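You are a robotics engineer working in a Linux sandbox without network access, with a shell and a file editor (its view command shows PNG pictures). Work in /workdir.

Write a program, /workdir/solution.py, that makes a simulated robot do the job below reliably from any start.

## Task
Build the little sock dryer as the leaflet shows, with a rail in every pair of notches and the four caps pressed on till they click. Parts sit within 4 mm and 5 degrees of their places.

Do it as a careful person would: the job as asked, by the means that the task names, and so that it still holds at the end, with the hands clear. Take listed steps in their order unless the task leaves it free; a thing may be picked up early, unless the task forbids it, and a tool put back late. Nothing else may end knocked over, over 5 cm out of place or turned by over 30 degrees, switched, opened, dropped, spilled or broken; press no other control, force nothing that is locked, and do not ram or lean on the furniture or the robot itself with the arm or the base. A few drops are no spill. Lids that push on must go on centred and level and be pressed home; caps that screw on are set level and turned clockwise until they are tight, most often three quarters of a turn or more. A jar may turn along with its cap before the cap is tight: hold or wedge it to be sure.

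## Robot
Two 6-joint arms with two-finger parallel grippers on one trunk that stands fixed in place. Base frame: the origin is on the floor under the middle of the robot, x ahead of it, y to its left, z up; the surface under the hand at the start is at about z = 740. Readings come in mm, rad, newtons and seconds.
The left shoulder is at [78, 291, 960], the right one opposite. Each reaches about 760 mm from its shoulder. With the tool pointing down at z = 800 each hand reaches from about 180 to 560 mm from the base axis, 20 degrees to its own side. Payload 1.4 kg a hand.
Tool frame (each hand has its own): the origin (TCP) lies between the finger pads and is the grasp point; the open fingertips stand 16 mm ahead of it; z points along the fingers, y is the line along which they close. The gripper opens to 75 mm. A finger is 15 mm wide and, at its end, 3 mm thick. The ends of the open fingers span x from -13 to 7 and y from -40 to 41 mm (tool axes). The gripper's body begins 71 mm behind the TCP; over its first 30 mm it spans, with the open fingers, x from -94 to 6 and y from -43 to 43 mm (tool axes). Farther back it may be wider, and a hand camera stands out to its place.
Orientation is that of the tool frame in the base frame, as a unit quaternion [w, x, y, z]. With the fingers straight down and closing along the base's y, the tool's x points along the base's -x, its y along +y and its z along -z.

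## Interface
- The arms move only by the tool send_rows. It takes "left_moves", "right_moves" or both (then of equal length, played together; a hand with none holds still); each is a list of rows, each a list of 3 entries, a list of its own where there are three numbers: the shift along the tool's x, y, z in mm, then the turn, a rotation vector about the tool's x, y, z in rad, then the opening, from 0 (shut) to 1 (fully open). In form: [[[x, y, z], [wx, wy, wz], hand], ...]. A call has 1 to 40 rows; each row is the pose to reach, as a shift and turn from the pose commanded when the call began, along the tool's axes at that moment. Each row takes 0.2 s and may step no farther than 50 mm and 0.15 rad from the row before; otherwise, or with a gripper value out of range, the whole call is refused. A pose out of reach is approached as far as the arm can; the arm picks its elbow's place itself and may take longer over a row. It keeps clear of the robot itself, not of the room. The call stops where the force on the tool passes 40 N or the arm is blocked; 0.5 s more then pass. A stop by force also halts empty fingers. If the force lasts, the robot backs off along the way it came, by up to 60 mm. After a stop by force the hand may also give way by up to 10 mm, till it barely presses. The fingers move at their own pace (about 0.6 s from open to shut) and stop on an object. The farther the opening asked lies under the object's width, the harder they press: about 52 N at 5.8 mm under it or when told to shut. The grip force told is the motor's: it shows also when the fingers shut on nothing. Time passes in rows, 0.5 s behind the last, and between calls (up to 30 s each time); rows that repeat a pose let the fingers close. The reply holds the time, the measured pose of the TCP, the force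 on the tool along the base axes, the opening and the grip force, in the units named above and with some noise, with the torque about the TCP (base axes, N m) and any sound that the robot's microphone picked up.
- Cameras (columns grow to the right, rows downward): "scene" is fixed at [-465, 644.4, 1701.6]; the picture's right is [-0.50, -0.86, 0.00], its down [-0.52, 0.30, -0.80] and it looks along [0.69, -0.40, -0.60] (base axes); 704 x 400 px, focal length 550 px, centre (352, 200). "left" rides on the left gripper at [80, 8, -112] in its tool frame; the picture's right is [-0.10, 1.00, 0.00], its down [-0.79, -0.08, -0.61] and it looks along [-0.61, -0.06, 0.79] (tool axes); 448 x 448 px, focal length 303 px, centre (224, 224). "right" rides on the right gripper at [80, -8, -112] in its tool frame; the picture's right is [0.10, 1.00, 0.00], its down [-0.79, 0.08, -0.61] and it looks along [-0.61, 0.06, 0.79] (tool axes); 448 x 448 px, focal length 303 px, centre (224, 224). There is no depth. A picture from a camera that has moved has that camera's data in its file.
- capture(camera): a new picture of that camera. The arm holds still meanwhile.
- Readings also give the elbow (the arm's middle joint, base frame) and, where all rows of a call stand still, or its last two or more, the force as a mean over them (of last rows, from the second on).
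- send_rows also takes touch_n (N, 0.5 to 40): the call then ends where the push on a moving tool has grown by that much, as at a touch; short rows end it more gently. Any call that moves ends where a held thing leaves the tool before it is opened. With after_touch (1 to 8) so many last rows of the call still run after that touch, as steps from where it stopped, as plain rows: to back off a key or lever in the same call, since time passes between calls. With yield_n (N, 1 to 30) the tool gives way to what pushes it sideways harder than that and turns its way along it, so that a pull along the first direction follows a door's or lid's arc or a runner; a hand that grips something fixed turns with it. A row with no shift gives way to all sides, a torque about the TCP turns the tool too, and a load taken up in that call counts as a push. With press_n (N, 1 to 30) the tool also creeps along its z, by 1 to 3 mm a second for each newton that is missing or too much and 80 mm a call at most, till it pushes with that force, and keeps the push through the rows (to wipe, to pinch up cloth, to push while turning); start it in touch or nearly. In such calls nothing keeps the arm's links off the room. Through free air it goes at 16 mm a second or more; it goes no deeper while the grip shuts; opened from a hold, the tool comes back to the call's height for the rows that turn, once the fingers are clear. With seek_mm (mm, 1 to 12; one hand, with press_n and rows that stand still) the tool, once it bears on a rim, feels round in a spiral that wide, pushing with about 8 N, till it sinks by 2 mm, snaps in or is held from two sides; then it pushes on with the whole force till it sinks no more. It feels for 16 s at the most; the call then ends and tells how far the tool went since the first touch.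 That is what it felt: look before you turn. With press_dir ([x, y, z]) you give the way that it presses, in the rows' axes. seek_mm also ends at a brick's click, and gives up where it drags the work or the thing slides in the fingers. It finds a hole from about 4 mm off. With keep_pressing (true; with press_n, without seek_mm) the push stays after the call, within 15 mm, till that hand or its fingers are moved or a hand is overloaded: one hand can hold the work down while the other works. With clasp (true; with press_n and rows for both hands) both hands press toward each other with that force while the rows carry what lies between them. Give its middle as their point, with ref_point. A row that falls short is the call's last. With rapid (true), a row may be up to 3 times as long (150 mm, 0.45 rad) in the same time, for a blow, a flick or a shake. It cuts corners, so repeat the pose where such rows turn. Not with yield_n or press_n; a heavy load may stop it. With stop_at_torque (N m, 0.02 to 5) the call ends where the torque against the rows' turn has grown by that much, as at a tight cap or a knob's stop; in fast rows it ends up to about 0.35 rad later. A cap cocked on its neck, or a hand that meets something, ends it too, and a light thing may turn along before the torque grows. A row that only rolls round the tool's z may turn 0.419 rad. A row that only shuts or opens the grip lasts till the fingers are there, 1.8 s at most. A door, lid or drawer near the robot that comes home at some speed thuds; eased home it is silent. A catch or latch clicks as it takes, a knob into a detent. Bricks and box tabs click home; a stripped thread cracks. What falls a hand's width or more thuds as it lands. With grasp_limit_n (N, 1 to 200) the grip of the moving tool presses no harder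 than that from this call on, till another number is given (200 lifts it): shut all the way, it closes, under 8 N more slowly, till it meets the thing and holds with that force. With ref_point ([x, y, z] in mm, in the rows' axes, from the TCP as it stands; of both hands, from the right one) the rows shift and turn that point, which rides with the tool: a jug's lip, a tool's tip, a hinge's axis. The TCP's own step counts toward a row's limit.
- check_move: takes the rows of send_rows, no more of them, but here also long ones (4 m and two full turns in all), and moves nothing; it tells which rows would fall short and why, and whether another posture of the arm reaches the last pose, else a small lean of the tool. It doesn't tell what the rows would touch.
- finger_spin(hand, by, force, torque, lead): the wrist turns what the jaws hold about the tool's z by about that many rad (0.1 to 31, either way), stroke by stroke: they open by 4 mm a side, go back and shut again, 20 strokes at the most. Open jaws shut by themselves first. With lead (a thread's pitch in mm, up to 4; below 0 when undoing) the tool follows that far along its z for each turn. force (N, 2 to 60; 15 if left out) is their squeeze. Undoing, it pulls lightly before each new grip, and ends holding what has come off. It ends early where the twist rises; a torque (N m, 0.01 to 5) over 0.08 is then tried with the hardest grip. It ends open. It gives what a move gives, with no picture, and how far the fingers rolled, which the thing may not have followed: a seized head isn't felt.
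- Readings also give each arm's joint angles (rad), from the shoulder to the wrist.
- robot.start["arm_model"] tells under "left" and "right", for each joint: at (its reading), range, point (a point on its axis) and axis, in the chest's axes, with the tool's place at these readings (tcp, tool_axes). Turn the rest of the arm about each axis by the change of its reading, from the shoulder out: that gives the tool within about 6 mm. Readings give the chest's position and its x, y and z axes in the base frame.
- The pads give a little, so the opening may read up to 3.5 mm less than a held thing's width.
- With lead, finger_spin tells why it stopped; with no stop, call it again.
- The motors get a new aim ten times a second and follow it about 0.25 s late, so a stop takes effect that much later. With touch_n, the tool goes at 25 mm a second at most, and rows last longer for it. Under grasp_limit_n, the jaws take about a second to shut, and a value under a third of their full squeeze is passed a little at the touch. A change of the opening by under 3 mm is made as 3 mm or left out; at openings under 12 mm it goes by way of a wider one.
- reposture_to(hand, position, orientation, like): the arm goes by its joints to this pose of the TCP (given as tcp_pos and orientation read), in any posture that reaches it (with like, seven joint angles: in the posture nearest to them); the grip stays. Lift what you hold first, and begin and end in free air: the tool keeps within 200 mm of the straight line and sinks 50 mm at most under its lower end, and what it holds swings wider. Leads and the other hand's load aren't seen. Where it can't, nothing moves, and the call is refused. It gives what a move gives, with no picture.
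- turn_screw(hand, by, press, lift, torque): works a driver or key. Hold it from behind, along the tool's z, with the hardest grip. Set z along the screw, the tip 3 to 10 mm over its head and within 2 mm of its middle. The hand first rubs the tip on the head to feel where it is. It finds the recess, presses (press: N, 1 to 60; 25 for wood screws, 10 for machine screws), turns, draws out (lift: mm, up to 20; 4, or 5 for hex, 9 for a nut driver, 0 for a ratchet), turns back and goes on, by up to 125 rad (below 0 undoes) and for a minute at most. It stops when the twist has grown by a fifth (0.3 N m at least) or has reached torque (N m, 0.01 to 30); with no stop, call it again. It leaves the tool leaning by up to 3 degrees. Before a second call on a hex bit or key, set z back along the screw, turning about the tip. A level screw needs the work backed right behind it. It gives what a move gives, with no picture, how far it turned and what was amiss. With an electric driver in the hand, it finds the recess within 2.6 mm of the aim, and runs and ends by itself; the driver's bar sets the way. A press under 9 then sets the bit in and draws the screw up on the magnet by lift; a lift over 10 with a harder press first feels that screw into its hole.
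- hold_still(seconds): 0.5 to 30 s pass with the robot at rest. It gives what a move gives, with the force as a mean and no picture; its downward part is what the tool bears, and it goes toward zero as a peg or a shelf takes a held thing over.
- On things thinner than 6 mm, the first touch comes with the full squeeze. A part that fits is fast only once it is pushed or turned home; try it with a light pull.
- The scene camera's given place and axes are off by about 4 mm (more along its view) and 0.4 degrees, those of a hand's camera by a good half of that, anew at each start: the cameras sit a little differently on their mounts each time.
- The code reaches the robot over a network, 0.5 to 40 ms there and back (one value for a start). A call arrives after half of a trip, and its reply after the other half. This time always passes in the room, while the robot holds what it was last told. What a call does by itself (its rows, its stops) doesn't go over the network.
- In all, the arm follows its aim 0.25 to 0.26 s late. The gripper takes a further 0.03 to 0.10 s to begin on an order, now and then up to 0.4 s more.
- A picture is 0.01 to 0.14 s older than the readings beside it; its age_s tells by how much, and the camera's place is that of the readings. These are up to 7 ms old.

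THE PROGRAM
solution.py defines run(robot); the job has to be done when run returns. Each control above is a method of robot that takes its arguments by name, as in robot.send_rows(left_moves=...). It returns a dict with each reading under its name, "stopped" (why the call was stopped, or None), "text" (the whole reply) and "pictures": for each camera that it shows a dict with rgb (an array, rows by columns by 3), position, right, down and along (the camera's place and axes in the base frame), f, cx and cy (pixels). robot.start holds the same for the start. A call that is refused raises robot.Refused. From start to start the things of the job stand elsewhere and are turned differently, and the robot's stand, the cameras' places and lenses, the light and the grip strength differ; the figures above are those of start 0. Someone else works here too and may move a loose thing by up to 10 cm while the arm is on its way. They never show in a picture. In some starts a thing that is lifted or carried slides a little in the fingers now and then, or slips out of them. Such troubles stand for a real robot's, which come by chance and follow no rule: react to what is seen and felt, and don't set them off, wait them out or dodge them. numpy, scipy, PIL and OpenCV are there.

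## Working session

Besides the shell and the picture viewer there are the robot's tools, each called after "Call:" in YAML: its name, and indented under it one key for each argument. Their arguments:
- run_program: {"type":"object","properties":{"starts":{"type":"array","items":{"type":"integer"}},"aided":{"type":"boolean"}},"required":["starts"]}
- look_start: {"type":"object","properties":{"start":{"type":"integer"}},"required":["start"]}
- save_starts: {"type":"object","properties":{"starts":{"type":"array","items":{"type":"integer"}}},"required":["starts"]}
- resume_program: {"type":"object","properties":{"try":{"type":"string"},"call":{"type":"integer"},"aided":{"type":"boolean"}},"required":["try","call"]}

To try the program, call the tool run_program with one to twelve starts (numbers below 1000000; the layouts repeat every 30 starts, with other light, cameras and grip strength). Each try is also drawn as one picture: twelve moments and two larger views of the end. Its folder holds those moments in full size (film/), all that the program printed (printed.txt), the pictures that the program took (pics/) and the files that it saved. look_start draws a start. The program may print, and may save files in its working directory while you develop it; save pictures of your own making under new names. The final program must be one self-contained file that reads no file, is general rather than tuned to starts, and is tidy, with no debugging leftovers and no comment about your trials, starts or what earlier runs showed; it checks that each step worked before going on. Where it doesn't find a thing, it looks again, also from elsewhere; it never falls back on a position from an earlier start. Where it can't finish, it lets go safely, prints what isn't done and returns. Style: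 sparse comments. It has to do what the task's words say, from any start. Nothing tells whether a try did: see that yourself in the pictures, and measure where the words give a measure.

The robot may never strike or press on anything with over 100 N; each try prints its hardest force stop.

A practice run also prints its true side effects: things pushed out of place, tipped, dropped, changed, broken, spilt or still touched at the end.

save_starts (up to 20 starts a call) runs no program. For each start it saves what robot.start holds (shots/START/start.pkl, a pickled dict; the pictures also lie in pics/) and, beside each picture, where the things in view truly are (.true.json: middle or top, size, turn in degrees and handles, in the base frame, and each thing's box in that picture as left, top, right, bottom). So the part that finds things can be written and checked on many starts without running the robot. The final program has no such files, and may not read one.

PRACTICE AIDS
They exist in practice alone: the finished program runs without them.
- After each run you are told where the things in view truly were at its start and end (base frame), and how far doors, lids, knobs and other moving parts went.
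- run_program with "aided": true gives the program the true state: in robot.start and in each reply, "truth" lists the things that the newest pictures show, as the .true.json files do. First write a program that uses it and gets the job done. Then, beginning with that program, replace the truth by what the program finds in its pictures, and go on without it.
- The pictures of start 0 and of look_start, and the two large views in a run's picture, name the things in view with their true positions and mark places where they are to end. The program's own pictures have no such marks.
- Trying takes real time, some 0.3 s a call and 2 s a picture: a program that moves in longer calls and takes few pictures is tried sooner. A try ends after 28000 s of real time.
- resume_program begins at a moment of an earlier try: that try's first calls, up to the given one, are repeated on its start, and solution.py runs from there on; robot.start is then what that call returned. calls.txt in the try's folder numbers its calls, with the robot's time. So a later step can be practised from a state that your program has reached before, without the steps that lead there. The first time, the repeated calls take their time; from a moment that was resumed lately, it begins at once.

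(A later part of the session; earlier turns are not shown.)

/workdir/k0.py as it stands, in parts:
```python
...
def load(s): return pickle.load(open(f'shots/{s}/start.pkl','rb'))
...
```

```bash
mkdir -p /workdir/src /workdir/dev; cd /workdir; cat > dev/kin0.py <<'E'
import numpy as np, time, pickle, os, sys
from scipy.spatial.transform import Rotation as Rot
np.set_printoptions(precision=3,suppress=True,linewidth=160)
def Rx(a): c,s=np.cos(a),np.sin(a); return np.array([[1,0,0],[0,c,-s],[0,s,c]])
def Ry(a): c,s=np.cos(a),np.sin(a); return np.array([[c,0,s],[0,1,0],[-s,0,c]])
def Rz(a): c,s=np.cos(a),np.sin(a); return np.array([[c,-s,0],[s,c,0],[0,0,1]])
R0=np.diag([-1.,1,-1])
ROOT={'left':np.array([60,300,960.]),'right':np.array([60,-300,960.])}
LO=np.array([-2.5,-1.536,-1.536,-3.107,-1.536,-2.059]);HI=np.array([2.5,2.059,1.484,-0.035,1.536,2.059])
def T(R,p):
    M=np.eye(4);M[:3,:3]=R;M[:3,3]=p;return M
def fk(h,a):
    R=Rz(a[0]);p=ROOT[h]+R@[20,0,0]
    R=R@Ry(a[1]);p=p+R@[0,0,264]
    R=R@Ry(a[2]);p=p+R@[245,0,60]
    R=R@Ry(a[3]);p=p+R@[0,0,-74]
    R=R@Rx(a[4])@Rz(a[5])@R0
    return T(R,p+R@[44,0,166.3])
def ik(h,M):
    R=M[:3,:3];W=M[:3,3]-R@[44,0,166.3]-ROOT[h]
    a1=np.arctan2(W[1],W[0]);Q=Rz(-a1)@R@R0
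    a5=np.arcsin(np.clip(-Q[1,2],-1,1));p=np.arctan2(Q[0,2],Q[2,2]);a6=np.arctan2(Q[1,0],Q[1,1])
    x=np.hypot(W[0],W[1])-20+74*np.sin(p);z=W[2]+74*np.cos(p)
    L1,L2=264,np.hypot(245,60);d=np.hypot(x,z);c=(d*d-L1*L1-L2*L2)/(2*L1*L2)
    if abs(c)>1: return None
    e=np.arccos(c);a2=np.arctan2(x,z)-np.arctan2(L2*np.sin(e),L1+L2*np.cos(e));a3=e-np.arctan2(245,60)
    a=np.array([a1,a2,a3,p-a2-a3,a5,a6])
    return a if (a>=LO).all() and (a<=HI).all() else None
def ang(h,q):
    s=1 if h=='left' else -1
    return np.array([-s*q[0],q[1],q[3]-np.pi/2,q[4]-np.pi/2,s*(q[5]-np.pi/2),s*q[6]])
def tool(head,tilt): return Rz(np.radians(head))@Ry(-np.radians(tilt))@R0
def read(r,h):
    w,x,y,z=r[h+'_orientation'];return T(Rot.from_quat([x,y,z,w]).as_matrix(),r[h+'_tcp_pos'])
def quat(R):
    x,y,z,w=Rot.from_matrix(R).as_quat();return [float(w),float(x),float(y),float(z)]
def lookpose(h,target,dist,head,tilt):
    R=tool(head,tilt);s=1 if h=='left' else -1
    d=np.array([-0.42,-0.06*s,0.9]);d/=np.linalg.norm(d)
    cam=np.array(target)-dist*(R@d)
    return T(R,cam-R@[80,8*s,-112])
E
cat > solution.py <<'E'
import sys,os
exec(open('/workdir/dev/kin0.py').read())
def run(robot):
    print(os.getcwd(),os.cpu_count(),[x for x in dir(robot) if not x.startswith('__')])
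    log=[]
    def call(name,**k):
        t=time.time()
        try: r=getattr(robot,name)(**k)
        except robot.Refused as e:
            print('REFUSED',name,e);return None
        print(name,'%.2fs'%(time.time()-t),'clock',r.get('clock'),'stopped',r.get('stopped'),list(r.get('pictures',{})))
        log.append((name,k,r));return r
    r=call('send_rows',left_moves=[[[0,0,0],[0,0,0],1]]*2)
    print(r['text']);print(r.keys())
    r=call('capture',camera='left');print(r['text']);print(r.keys())
    r=call('check_move',left_moves=[[[-500,0,0],[0,0,0],1]]);print(r)
    r=call('hold_still',seconds=0.5);print(r['text'])
    def go(h,M):
        a=ik(h,M);print('ik',a,M[:3,3])
        if a is None: return
        r=call('reposture_to',hand=h,position=[float(v) for v in M[:3,3]],orientation=quat(M[:3,:3]))
        if r is None: return
        N=read(r,h);print('  err',N[:3,3]-M[:3,3],np.degrees(Rot.from_matrix(N[:3,:3]@M[:3,:3].T).as_rotvec()),ang(h,r[h+'_joint angles'])-a,r[h+'_contact_force'])
        call('capture',camera=h)
        return r
    r=go('left',T(tool(0,0),[400,200,950]));print(r['text'])
    go('left',lookpose('left',[415,140,770],230,-20,0))
    go('left',lookpose('left',[415,140,770],200,-60,0))
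    go('left',lookpose('left',[415,140,770],200,-90,25))
    go('left',T(tool(0,0),[400,300,950]))
    go('left',lookpose('left',[410,400,770],200,10,0))
    go('left',lookpose('left',[410,400,770],200,70,10))
    go('left',T(tool(0,25),[500,350,980]))
    go('left',T(tool(10,25),[560,400,980]))
    go('left',T(tool(0,15),[620,380,900]))
    go('left',T(tool(0,0),[300,400,980]))
    go('right',T(tool(0,20),[250,-400,1060]))
    go('right',T(tool(30,20),[250,-100,1060]))
    go('right',lookpose('right',[470,-80,770],260,20,0))
    go('right',lookpose('right',[470,-80,770],200,0,0))
    go('right',lookpose('right',[320,-90,760],200,20,0))
    go('right',lookpose('right',[390,-220,950],260,-20,45))
    call('capture',camera='scene')
    pickle.dump(log,open('log.pkl','wb'))
E
python3 -c "
exec(open('dev/kin0.py').read())
d=pickle.load(open('shots/0/start.pkl','rb'))
for h in ['left','right']:
    a=ang(h,d[h+'_joint angles']);print(a,ik(h,read(d,h)));print(fk(h,a)-read(d,h))
"
```

```text
[-0.438  0.093  0.091 -0.187  0.005  0.431] [-0.439  0.095  0.086 -0.185  0.006  0.433]
[[-0.     0.001 -0.001 -0.582]
 [ 0.001 -0.    -0.     0.532]
 [ 0.001 -0.    -0.    -0.627]
 [ 0.     0.     0.     0.   ]]
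[-0.445  0.11   0.085 -0.196 -0.014  0.435] [-0.445  0.11   0.086 -0.195 -0.013  0.435]
[[-0.     0.     0.     0.17 ]
 [ 0.    -0.    -0.001 -0.305]
 [-0.    -0.001  0.    -0.   ]
 [ 0.     0.     0.     0.   ]]
```

Call:
run_program:
  starts: [0]
  aided: true

```text
start 0: the program ran to its end; ended at 20 s after 37 calls; force stops 0; side effects: none; picture: runs/005_start0/film.png
truly, at the start (base frame, mm): dryer base middle [541.0, 163.0, 760.0], turned 9.0 degrees; drying rail middle [494.0, 565.0, 771.0], turned 16.0 degrees; drying rail middle [502.0, 536.0, 771.0], turned 16.0 degrees; drying rail middle [510.0, 508.0, 771.0], turned 16.0 degrees; drying rail middle [518.0, 479.0, 771.0], turned 16.0 degrees; drying rail middle [526.0, 450.0, 771.0], turned 16.0 degrees; drying rail middle [534.0, 421.0, 771.0], turned 16.0 degrees; drying rail middle [542.0, 392.0, 771.0], turned 16.0 degrees; drying rail middle [550.0, 363.0, 771.0], turned 16.0 degrees; dryer upright middle [390.0, -220.0, 876.0], turned -90.0 degrees; dryer upright middle [460.0, -220.0, 876.0], turned -90.0 degrees; dryer upright middle [530.0, -220.0, 876.0], turned -90.0 degrees; dryer upright middle [600.0, -220.0, 876.0], turned -90.0 degrees; wide dryer arm middle [495.0, -25.0, 764.0], turned 0.0 degrees; wide dryer arm middle [495.0, -68.0, 764.0], turned 0.0 degrees; narrow dryer arm middle [495.0, -111.0, 764.0], turned 0.0 degrees
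truly, at the end (base frame, mm): dryer base middle [541.0, 163.0, 760.0], turned 9.0 degrees; drying rail middle [494.0, 565.0, 771.0], turned 16.0 degrees; drying rail middle [502.0, 536.0, 771.0], turned 16.0 degrees; drying rail middle [510.0, 508.0, 771.0], turned 16.0 degrees; drying rail middle [518.0, 479.0, 771.0], turned 16.0 degrees; drying rail middle [526.0, 450.0, 771.0], turned 16.0 degrees; drying rail middle [534.0, 421.0, 771.0], turned 16.0 degrees; drying rail middle [542.0, 392.0, 771.0], turned 16.0 degrees; drying rail middle [550.0, 363.0, 771.0], turned 16.0 degrees; dryer upright middle [390.0, -220.0, 876.0], turned -90.0 degrees; dryer upright middle [460.0, -220.0, 876.0], turned -90.0 degrees; dryer upright middle [530.0, -220.0, 876.0], turned -90.0 degrees; dryer upright middle [600.0, -220.0, 876.0], turned -90.0 degrees; wide dryer arm middle [495.0, -25.0, 764.0], turned 0.0 degrees; wide dryer arm middle [495.0, -68.0, 764.0], turned 0.0 degrees; narrow dryer arm middle [495.0, -111.0, 764.0], turned 0.0 degrees
4 -0.609 -0.051 -0.11 ] [500. 350. 980.]
reposture_to 0.57s clock 10.0 stopped None []
  err [ 8.1  0.5 -5.1] [-1.153 -1.624  5.732] [ 0.001  0.006  0.018 -0.053  0.021  0.1  ] [0.5, -0.9, -2.2]
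capture 0.46s clock None stopped None ['left']
ik [ 0.199  0.779 -0.814 -0.401 -0.01  -0.022] [560. 400. 980.]
reposture_to 0.51s clock 11.1 stopped None []
  err [ 3.8 -1.5  3.2] [ 0.187 -1.664 -1.177] [-0.004 -0.023  0.035 -0.043 -0.009 -0.015] [-7.5, -1.2, -3.6]
capture 0.62s clock None stopped None ['left']
ik None [620. 380. 900.]
ik [ 0.339  0.11   0.139 -0.249 -0.    -0.339] [300. 400. 980.]
reposture_to 0.75s clock 12.5 stopped None []
  err [ 5.8 -2.5 -0.9] [-0.344 -0.344  1.031] [-0.007  0.016 -0.015 -0.004 -0.009  0.025] [2.3, 0.6, 0.7]
capture 0.43s clock None stopped None ['left']
ik [-0.52  -0.296  0.174 -0.184  0.171  0.494] [ 250. -400. 1060.]
reposture_to 0.48s clock 13.5 stopped None []
  err [ 1.4 -5.   7.7] [-2.251 -0.866 -1.095] [ 0.005 -0.006 -0.024 -0.005 -0.031 -0.016] [0.2, 0.2, 2.5]
capture 0.42s clock None stopped None ['right']
ik [ 0.828 -0.087  0.012 -0.259 -0.103 -0.287] [ 250. -100. 1060.]
reposture_to 0.76s clock 15.1 stopped None []
  err [-6.5 -4.7 -3.3] [-0.444  1.673  2.071] [-0.008 -0.011  0.019  0.013  0.029  0.036] [-1.8, -2.2, -3.6]
capture 0.53s clock None stopped None ['right']
ik [ 0.472  0.897 -0.692 -0.205 -0.    -0.123] [444.67  -97.391 893.179]
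reposture_to 0.65s clock 16.4 stopped None []
  err [-0.07  -4.909 -3.079] [-1.161 -0.67  -1.245] [-0.003 -0.016  0.041 -0.025 -0.024 -0.018] [-6.8, -2.5, -3.0]
capture 0.66s clock None stopped None ['right']
ik [ 0.448  1.035 -0.733 -0.302 -0.    -0.448] [465.577 -84.06  838.907]
reposture_to 0.42s clock 17.3 stopped None []
  err [-8.377 -6.34   2.293] [-1.49   1.261  4.013] [ 0.006 -0.014  0.022  0.021 -0.014  0.064] [-3.3, -1.5, -2.2]
capture 0.40s clock None stopped None ['right']
ik [ 0.634  0.512  0.228 -0.74  -0.    -0.285] [317.232 -95.328 828.907]
reposture_to 0.64s clock 18.6 stopped None []
  err [-5.932 -5.072 -3.607] [-2.264  2.278 -1.113] [-0.     0.029 -0.019  0.043 -0.007 -0.02 ] [2.9, 2.2, 0.0]
capture 0.42s clock None stopped None ['right']
ik [ 0.767 -0.387  0.516 -0.542 -0.688 -0.966] [ 285.758 -190.23  1016.064]
reposture_to 0.62s clock 19.9 stopped None []
  err [2.142 7.73  3.036] [1.476 1.164 2.837] [-0.011  0.005 -0.021 -0.019  0.055  0.053] [1.8, 0.6, 1.3]
capture 0.61s clock None stopped None ['right']
capture 0.63s clock None stopped None ['scene']
```

```bash
cd /workdir; ls runs/005_start0 runs/005_start0/*/ | head -80; head -120 runs/005_start0/printed.txt | cut -c1-420; head -12 runs/005_start0/calls.txt | cut -c1-200
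```

```text
runs/005_start0:
calls.txt
film
film.png
log.pkl
pics
printed.txt
solution.py

runs/005_start0/film/:
00_0s.png
01_0s.png
02_6s.png
03_6s.png
04_11s.png
05_11s.png
06_16s.png
07_16s.png
08_20s.png
09_20s.png
10_20s.png
11_20s.png

runs/005_start0/pics/:
000_left.json
000_left.png
000_right.json
000_right.png
000_scene.json
000_scene.png
002_left.json
002_left.png
006_left.json
006_left.png
008_left.json
008_left.png
010_left.json
010_left.png
013_left.json
013_left.png
015_left.json
015_left.png
017_left.json
017_left.png
019_left.json
019_left.png
021_left.json
021_left.png
024_left.json
024_left.png
026_left.json
026_left.png
028_right.json
028_right.png
030_right.json
030_right.png
033_right.json
033_right.png
035_right.json
035_right.png
037_right.json
037_right.png
039_right.json
039_right.png
040_scene.json
040_scene.png
/workdir/runs/005_start0 2 ['Refused', '_answer', '_n', 'start']
send_rows 0.42s clock 1.0 stopped None []
clock: 1.0
left_tcp_pos: [285.9, 174.8, 997.1]
left_orientation: [0.003, 0.003, 1.0, 0.002]
left_contact_force: [0.0, -0.1, 0.3]
left_mean force: [-0.25, 0.15, 0.02]
left_ft_torque: [0.02, 0.02, 0.02]
left_finger_gap: 75.0
left_grip_force: 0.0
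left_joint angles: [0.438, 0.093, 0.0, 1.662, 1.382, 1.576, 0.431]
left_elbow: [100.0, 280.9, 1223.0]
right_tcp_pos: [286.7, -431.0, 993.7]
right_orientation: [-0.003, 0.005, 1.0, -0.006]
right_contact_force: [-0.8, -0.1, 1.2]
right_mean force: [0.04, 0.1, 0.08]
right_ft_torque: [0.0, -0.01, -0.03]
right_finger_gap: 75.0
right_grip_force: 0.1
right_joint angles: [-0.445, 0.11, 0.0, 1.656, 1.375, 1.585, -0.435]
right_elbow: [104.2, -321.1, 1221.8]
left joints allow a turn about the tool's z of: [2.618, -1.571]
chest position: [0.0, -0.2, 960.1]
chest axes: [[1.0, 0.0, 0.0], [0.0, 1.0, 0.0], [0.0, 0.0, 1.0]]
dict_keys(['stopped', 'text', 'clock', 'left_tcp_pos', 'left_orientation', 'left_contact_force', 'left_mean force', 'left_ft_torque', 'left_finger_gap', 'left_grip_force', 'left_joint angles', 'left_elbow', 'right_tcp_pos', 'right_orientation', 'right_contact_force', 'right_mean force', 'right_ft_torque', 'right_finger_gap', 'right_grip_force', 'right_joint angles', 'right_elbow', "left joints allow a turn about the 
capture 0.59s clock None stopped None ['left']
taken
dict_keys(['stopped', 'text', 'taken', 'truth', 'pictures'])
check_move 0.14s clock None stopped None []
{'stopped': None, 'text': 'left hand would fall short: row 1 (row 1: joint 4 at its end (1 is at the shoulder); short by 380.0 mm and 0.0 rad; no clear posture reaches the last pose from here)', 'left hand would fall short': 'row 1 (row 1: joint 4 at its end (1 is at the shoulder); short by 380.0 mm and 0.0 rad; no clear posture reaches the last pose from here)', 'truth': [{'name': 'dryer base', 'centre': [541.0, 163
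hold_still 0.40s clock 2.0 stopped None []
clock: 2.0
left_tcp_pos: [285.9, 174.8, 997.1]
left_orientation: [0.003, 0.003, 1.0, 0.002]
left_contact_force: [-0.6, 0.0, 0.0]
left_mean force: [0.26, 0.08, 0.02]
left_ft_torque: [0.02, 0.02, -0.01]
left_finger_gap: 75.0
left_grip_force: 0.2
left_joint angles: [0.438, 0.093, 0.0, 1.662, 1.382, 1.576, 0.431]
left_elbow: [100.0, 280.9, 1223.0]
right_tcp_pos: [286.7, -431.0, 993.7]
right_orientation: [-0.003, 0.005, 1.0, -0.006]
right_contact_force: [-0.6, 0.3, -0.5]
right_mean force: [0.06, -0.16, 0.21]
right_ft_torque: [-0.02, 0.0, -0.03]
right_finger_gap: 75.0
right_grip_force: 0.1
right_joint angles: [-0.445, 0.11, 0.0, 1.656, 1.375, 1.585, -0.435]
right_elbow: [104.2, -321.1, 1221.8]
chest position: [0.0, -0.2, 960.1]
chest axes: [[1.0, 0.0, 0.0], [0.0, 1.0, 0.0], [0.0, 0.0, 1.0]]
ik [-0.255  0.491 -0.242 -0.25  -0.     0.255] [400. 200. 950.]
reposture_to 0.44s clock 3.0 stopped None []
  err [-7.   1.2 -1.9] [0.573 0.917 1.26 ] [-0.002 -0.013  0.031  0.     0.005  0.023] [-2.8, 2.0, -2.7]
capture 0.54s clock None stopped None ['left']
clock: 3.0
left_tcp_pos: [393.0, 201.2, 948.1]
left_orientation: [-0.008, -0.011, 1.0, 0.005]
left_contact_force: [-2.8, 2.0, -2.7]
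left_ft_torque: [0.01, 0.1, 0.06]
left_finger_gap: 75.0
left_grip_force: 0.1
left_joint angles: [0.257, 0.478, 0.0, 1.36, 1.321, 1.576, 0.278]
left_elbow: [197.0, 263.9, 1194.0]
right_tcp_pos: [286.7, -431.1, 993.7]
right_orientation: [-0.003, 0.005, 1.0, -0.006]
right_contact_force: [0.8, 0.2, 0.0]
right_ft_torque: [-0.01, 0.0, -0.03]
right_finger_gap: 75.0
right_grip_force: 0.1
right_joint angles: [-0.445, 0.11, 0.0, 1.656, 1.375, 1.585, -0.435]
right_elbow: [104.2, -321.1, 1221.8]
chest position: [0.1, -0.1, 960.1]
chest axes: [[1.0, 0.0, -0.0001], [0.0, 1.0, -0.0001], [0.0001, 0.0001, 1.0]]
ik [-0.405  0.619 -0.103 -0.516 -0.     0.055] [400.951 151.36  866.043]
reposture_to 0.41s clock 3.8 stopped None []
  err [-8.251  3.04   6.957] [1.056 2.026 2.621] [ 0.004 -0.003 -0.016  0.059  0.002  0.043] [-0.6, -0.7, -0.5]
capture 0.43s clock None stopped None ['left']
ik [-0.47   0.685 -0.1   -0.585 -0.    -0.577] [416.305 145.861 838.907]
reposture_to 0.43s clock 4.8 stopped None []
  err [-2.005 -1.261  9.793] [-0.245 -0.653  5.075] [ 0.002 -0.022 -0.007  0.016  0.002  0.087] [0.2, -0.2, 2.0]
capture 0.42s clock None stopped None ['left']
ik [-0.262  0.479  0.262 -0.861 -0.42  -1.283] [419.06  173.13  830.581]
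reposture_to 0.52s clock 5.7 stopped None []
  err [-9.46  12.07  -5.581] [4.603 3.92  4.944] [-0.003  0.02  -0.016  0.049  0.066  0.089] [2.1, 0.1, 0.4]
capture 0.52s clock None stopped None ['left']
ik [ 0.     0.438 -0.163 -0.275 -0.     0.   ] [400. 300. 950.]
reposture_to 0.56s clock 6.9 stopped None []
  err [  9.  -1. -10.] [-1.95  -1.721 -5.85 ] [-0.     0.011  0.02  -0.057 -0.035 -0.101] [-1.0, 0.0, -1.7]
capture 0.43s clock None stopped None ['left']
ik [ 0.278  0.609  0.027 -0.636 -0.    -0.104] [404.939 403.231 838.907]
reposture_to 0.46s clock 7.8 stopped None []
  err [-10.839  -3.131   4.893] [-0.562  2.481  1.478] [ 0.003 -0.003 -0.005  0.055  0.002  0.024] [0.4, 1.5, -1.5]
capture 0.47s clock None stopped None ['left']
ik [ 0.281  0.426  0.302 -0.832  0.141  0.934] [400.602 386.052 837.092]
reposture_to 0.53s clock 8.9 stopped None []
  err [-7.602 -2.752 -3.292] [-1.612  2.627 -5.648] [ 0.002  0.024 -0.018  0.032 -0.024 -0.101] [2.6, 0.8, -0.5]
capture 0.59s clock None stopped None ['left']
ik [ 0.121  0.429 -0.254 -0.609 -0.051 -0.11 ] [500. 350. 980.]
reposture_to 0.57s clock 10.0 stopped None []
  err [ 8.1  0.5 -5.1] [-1.153 -1.624  5.732] [ 0.001  0.006  0.018 -0.053  0.021  0.1  ] [0.5, -0.9, -2.2]
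capture 0.46s clock None stopped None ['left']
ik [ 0.199  0.779 -0.814 -0.401 -0.01  -0.022] [560. 400. 980.]
reposture_to 0.51s clock 11.1 stopped None []
  err [ 3.8 -1.5  3.2] [ 0.187 -1.664 -1.177] [-0.004 -0.023  0.035 -0.043 -0.009 -0.015] [-7.5, -1.2, -3.6]
capture 0.62s clock None stopped None ['left']
ik None [620. 380. 900.]
ik [ 0.339  0.11   0.139 -0.249 -0.    -0.339] [300. 400. 980.]
reposture_to 0.75s clock 12.5 stopped None []
  err [ 5.8 -2.5 -0.9] [-0.344 -0.344  1.031] [-0.007  0.016 -0.015 -0.004 -0.009  0.025] [2.3, 0.6, 0.7]
capture 0.43s clock None stopped None ['left']
ik [-0.52  -0.296  0.174 -0.184  0.171  0.494] [ 250. -400. 1060.]
reposture_to 0.48s clock 13.5 stopped None []
  err [ 1.4 -5.   7.7] [-2.251 -0.866 -1.095] [ 0.005 -0.006 -0.024 -0.005 -0.031 -0.016] [0.2, 0.2, 2.5]
capture 0.42s clock None stopped None ['right']
ik [ 0.828 -0.087  0.012 -0.259 -0.103 -0.287] [ 250. -100. 1060.]
reposture_to 0.76s clock 15.1 stopped None []
  err [-6.5 -4.7 -3.3] [-0.444  1.673  2.071] [-0.008 -0.011  0.019  0.013  0.029  0.036] [-1.8, -2.2, -3.6]
capture 0.53s clock None stopped None ['right']
1 1.0 s send_rows
2 1.0 s capture
3 1.0 s check_move
4 2.0 s hold_still
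5 3.0 s reposture_to
6 3.0 s capture
7 3.8 s reposture_to
8 3.8 s capture
9 4.8 s reposture_to
10 4.8 s capture
11 5.7 s reposture_to
12 5.7 s capture
```

View /workdir/runs/005_start0/film.png

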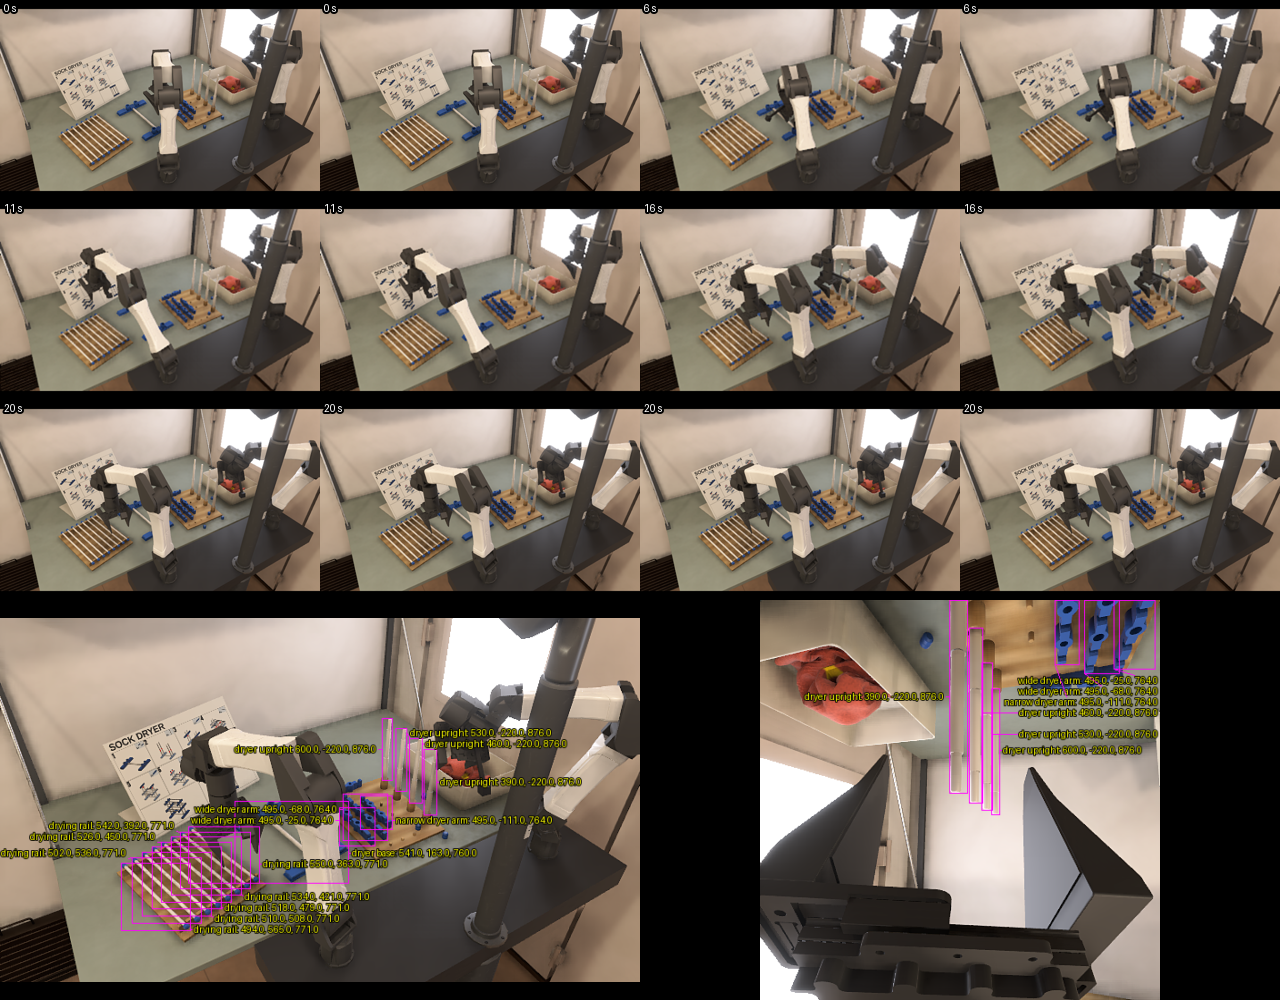

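```bash
cd /workdir; cat > dev/mont.py <<'E'
import sys,glob,os
from PIL import Image, ImageDraw
def mont(files,out,cols=4,sc=1,crop=None):
    ims=[Image.open(f).convert('RGB') for f in files]
    if crop: ims=[i.crop(crop) for i in ims]
    ims=[i.resize((int(i.width*sc),int(i.height*sc)),Image.LANCZOS) for i in ims]
    w=max(i.width for i in ims);h=max(i.height for i in ims)
    M=Image.new('RGB',(w*min(cols,len(ims)),h*((len(ims)+cols-1)//cols)))
    for k,(i,f) in enumerate(zip(ims,files)):
        ImageDraw.Draw(i).text((3,3),os.path.basename(f)[:-4],fill=(255,0,0));M.paste(i,(w*(k%cols),h*(k//cols)))
    M.save(out)
if __name__=='__main__':
    run=glob.glob('/workdir/runs/%03d_*'%int(sys.argv[1]))
    run=[r for r in run if len(run)==1 or r.endswith('start'+os.environ.get('S',''))][0]
    cols=int(sys.argv[2]);sc=float(sys.argv[3])
    fs=[]
    for n in sys.argv[4:]:
        if '-' in n:
            a,b=map(int,n.split('-'));fs+=[f for f in sorted(glob.glob(run+'/pics/*.png')) if a<=int(os.path.basename(f).split('_')[0])<=b]
        else: fs+=sorted(glob.glob(run+'/pics/%03d_*.png'%int(n)))
    crop=tuple(map(int,os.environ['CROP'].split(','))) if 'CROP' in os.environ else None
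    mont(fs,'/workdir/v/m.png',cols,sc,crop)
E
python3 dev/mont.py 5 4 1 8 10 13 17 19 24 28 30 33 35 37 39
```

```text
(no output)
```

View /workdir/v/m.png

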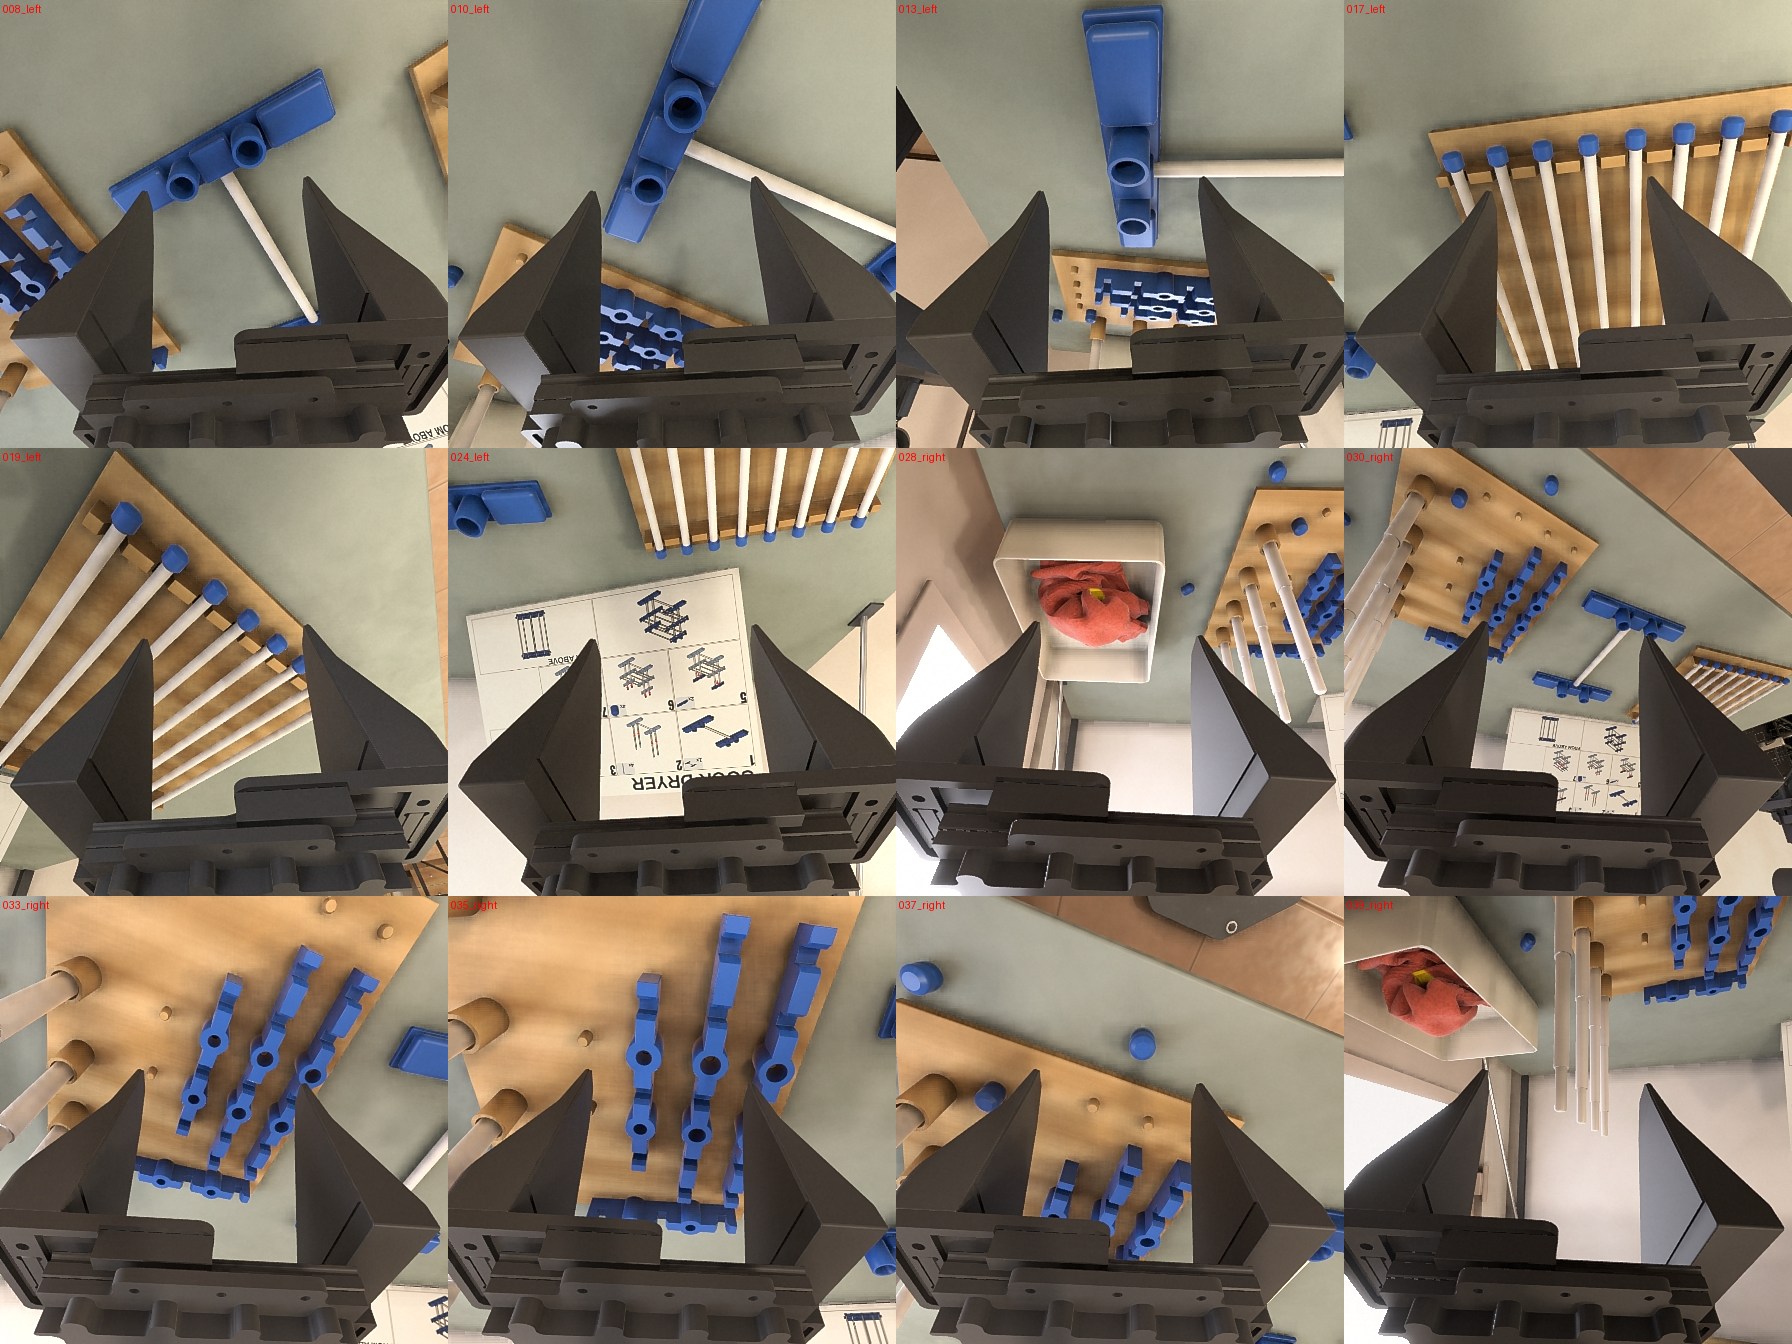

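```bash
cd /workdir; cat > solution.py <<'E'
import sys,os
exec(open('/workdir/dev/kin0.py').read())
def run(robot):
    log=[];t0=time.time();print('begin',t0)
    cmd={}
    def rows(h,A):
        out=[]
        for a in A:
            D=np.linalg.inv(fk(h,cmd[h]))@fk(h,a)
            out.append([D[:3,3].tolist(),Rot.from_matrix(D[:3,:3]).as_rotvec().tolist(),1])
        cmd[h]=np.array(A[-1]);return out
    for h,y in (('left',380),('right',-420)):
        M=T(tool(0,15),[330,y,1020]) if h=='right' else T(tool(0,15),[450,y,930])
        cmd[h]=ik(h,M)
        r=robot.reposture_to(hand=h,position=M[:3,3].tolist(),orientation=quat(M[:3,:3]))
    h='left'
    def go(a,n=1,tag=''):
        a0=cmd[h].copy()
        r=robot.send_rows(**{h+'_moves':rows(h,[a0+(a-a0)*(i+1)/n for i in range(n)])})
        m=ang(h,r[h+'_joint angles']);log.append((tag,a.copy(),m,r))
        print(tag,r['clock'],'cmd',a,'err',m-a,r[h+'_contact_force'],r[h+'_ft_torque'],r['stopped'])
    d=[.005,.01,.012,.02,.02,.035]
    for j in range(6):
        e=np.eye(6)[j]*d[j]*(-1 if j in(1,2,3) else 1)
        go(cmd[h]+e*10,5,'j%d ramp'%j)
        for k in range(4): go(cmd[h]+e*.25,1,'j%d +'%j)
        for k in range(8): go(cmd[h]-e,1,'j%d -'%j)
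        for k in range(4): go(cmd[h]-e*.1,1,'j%d --'%j)
        r=robot.hold_still(seconds=3);print('still',ang(h,r[h+'_joint angles'])-cmd[h])
    print('end',time.time())
    pickle.dump(log,open('log.pkl','wb'))
E
```

```text
(no output)
```

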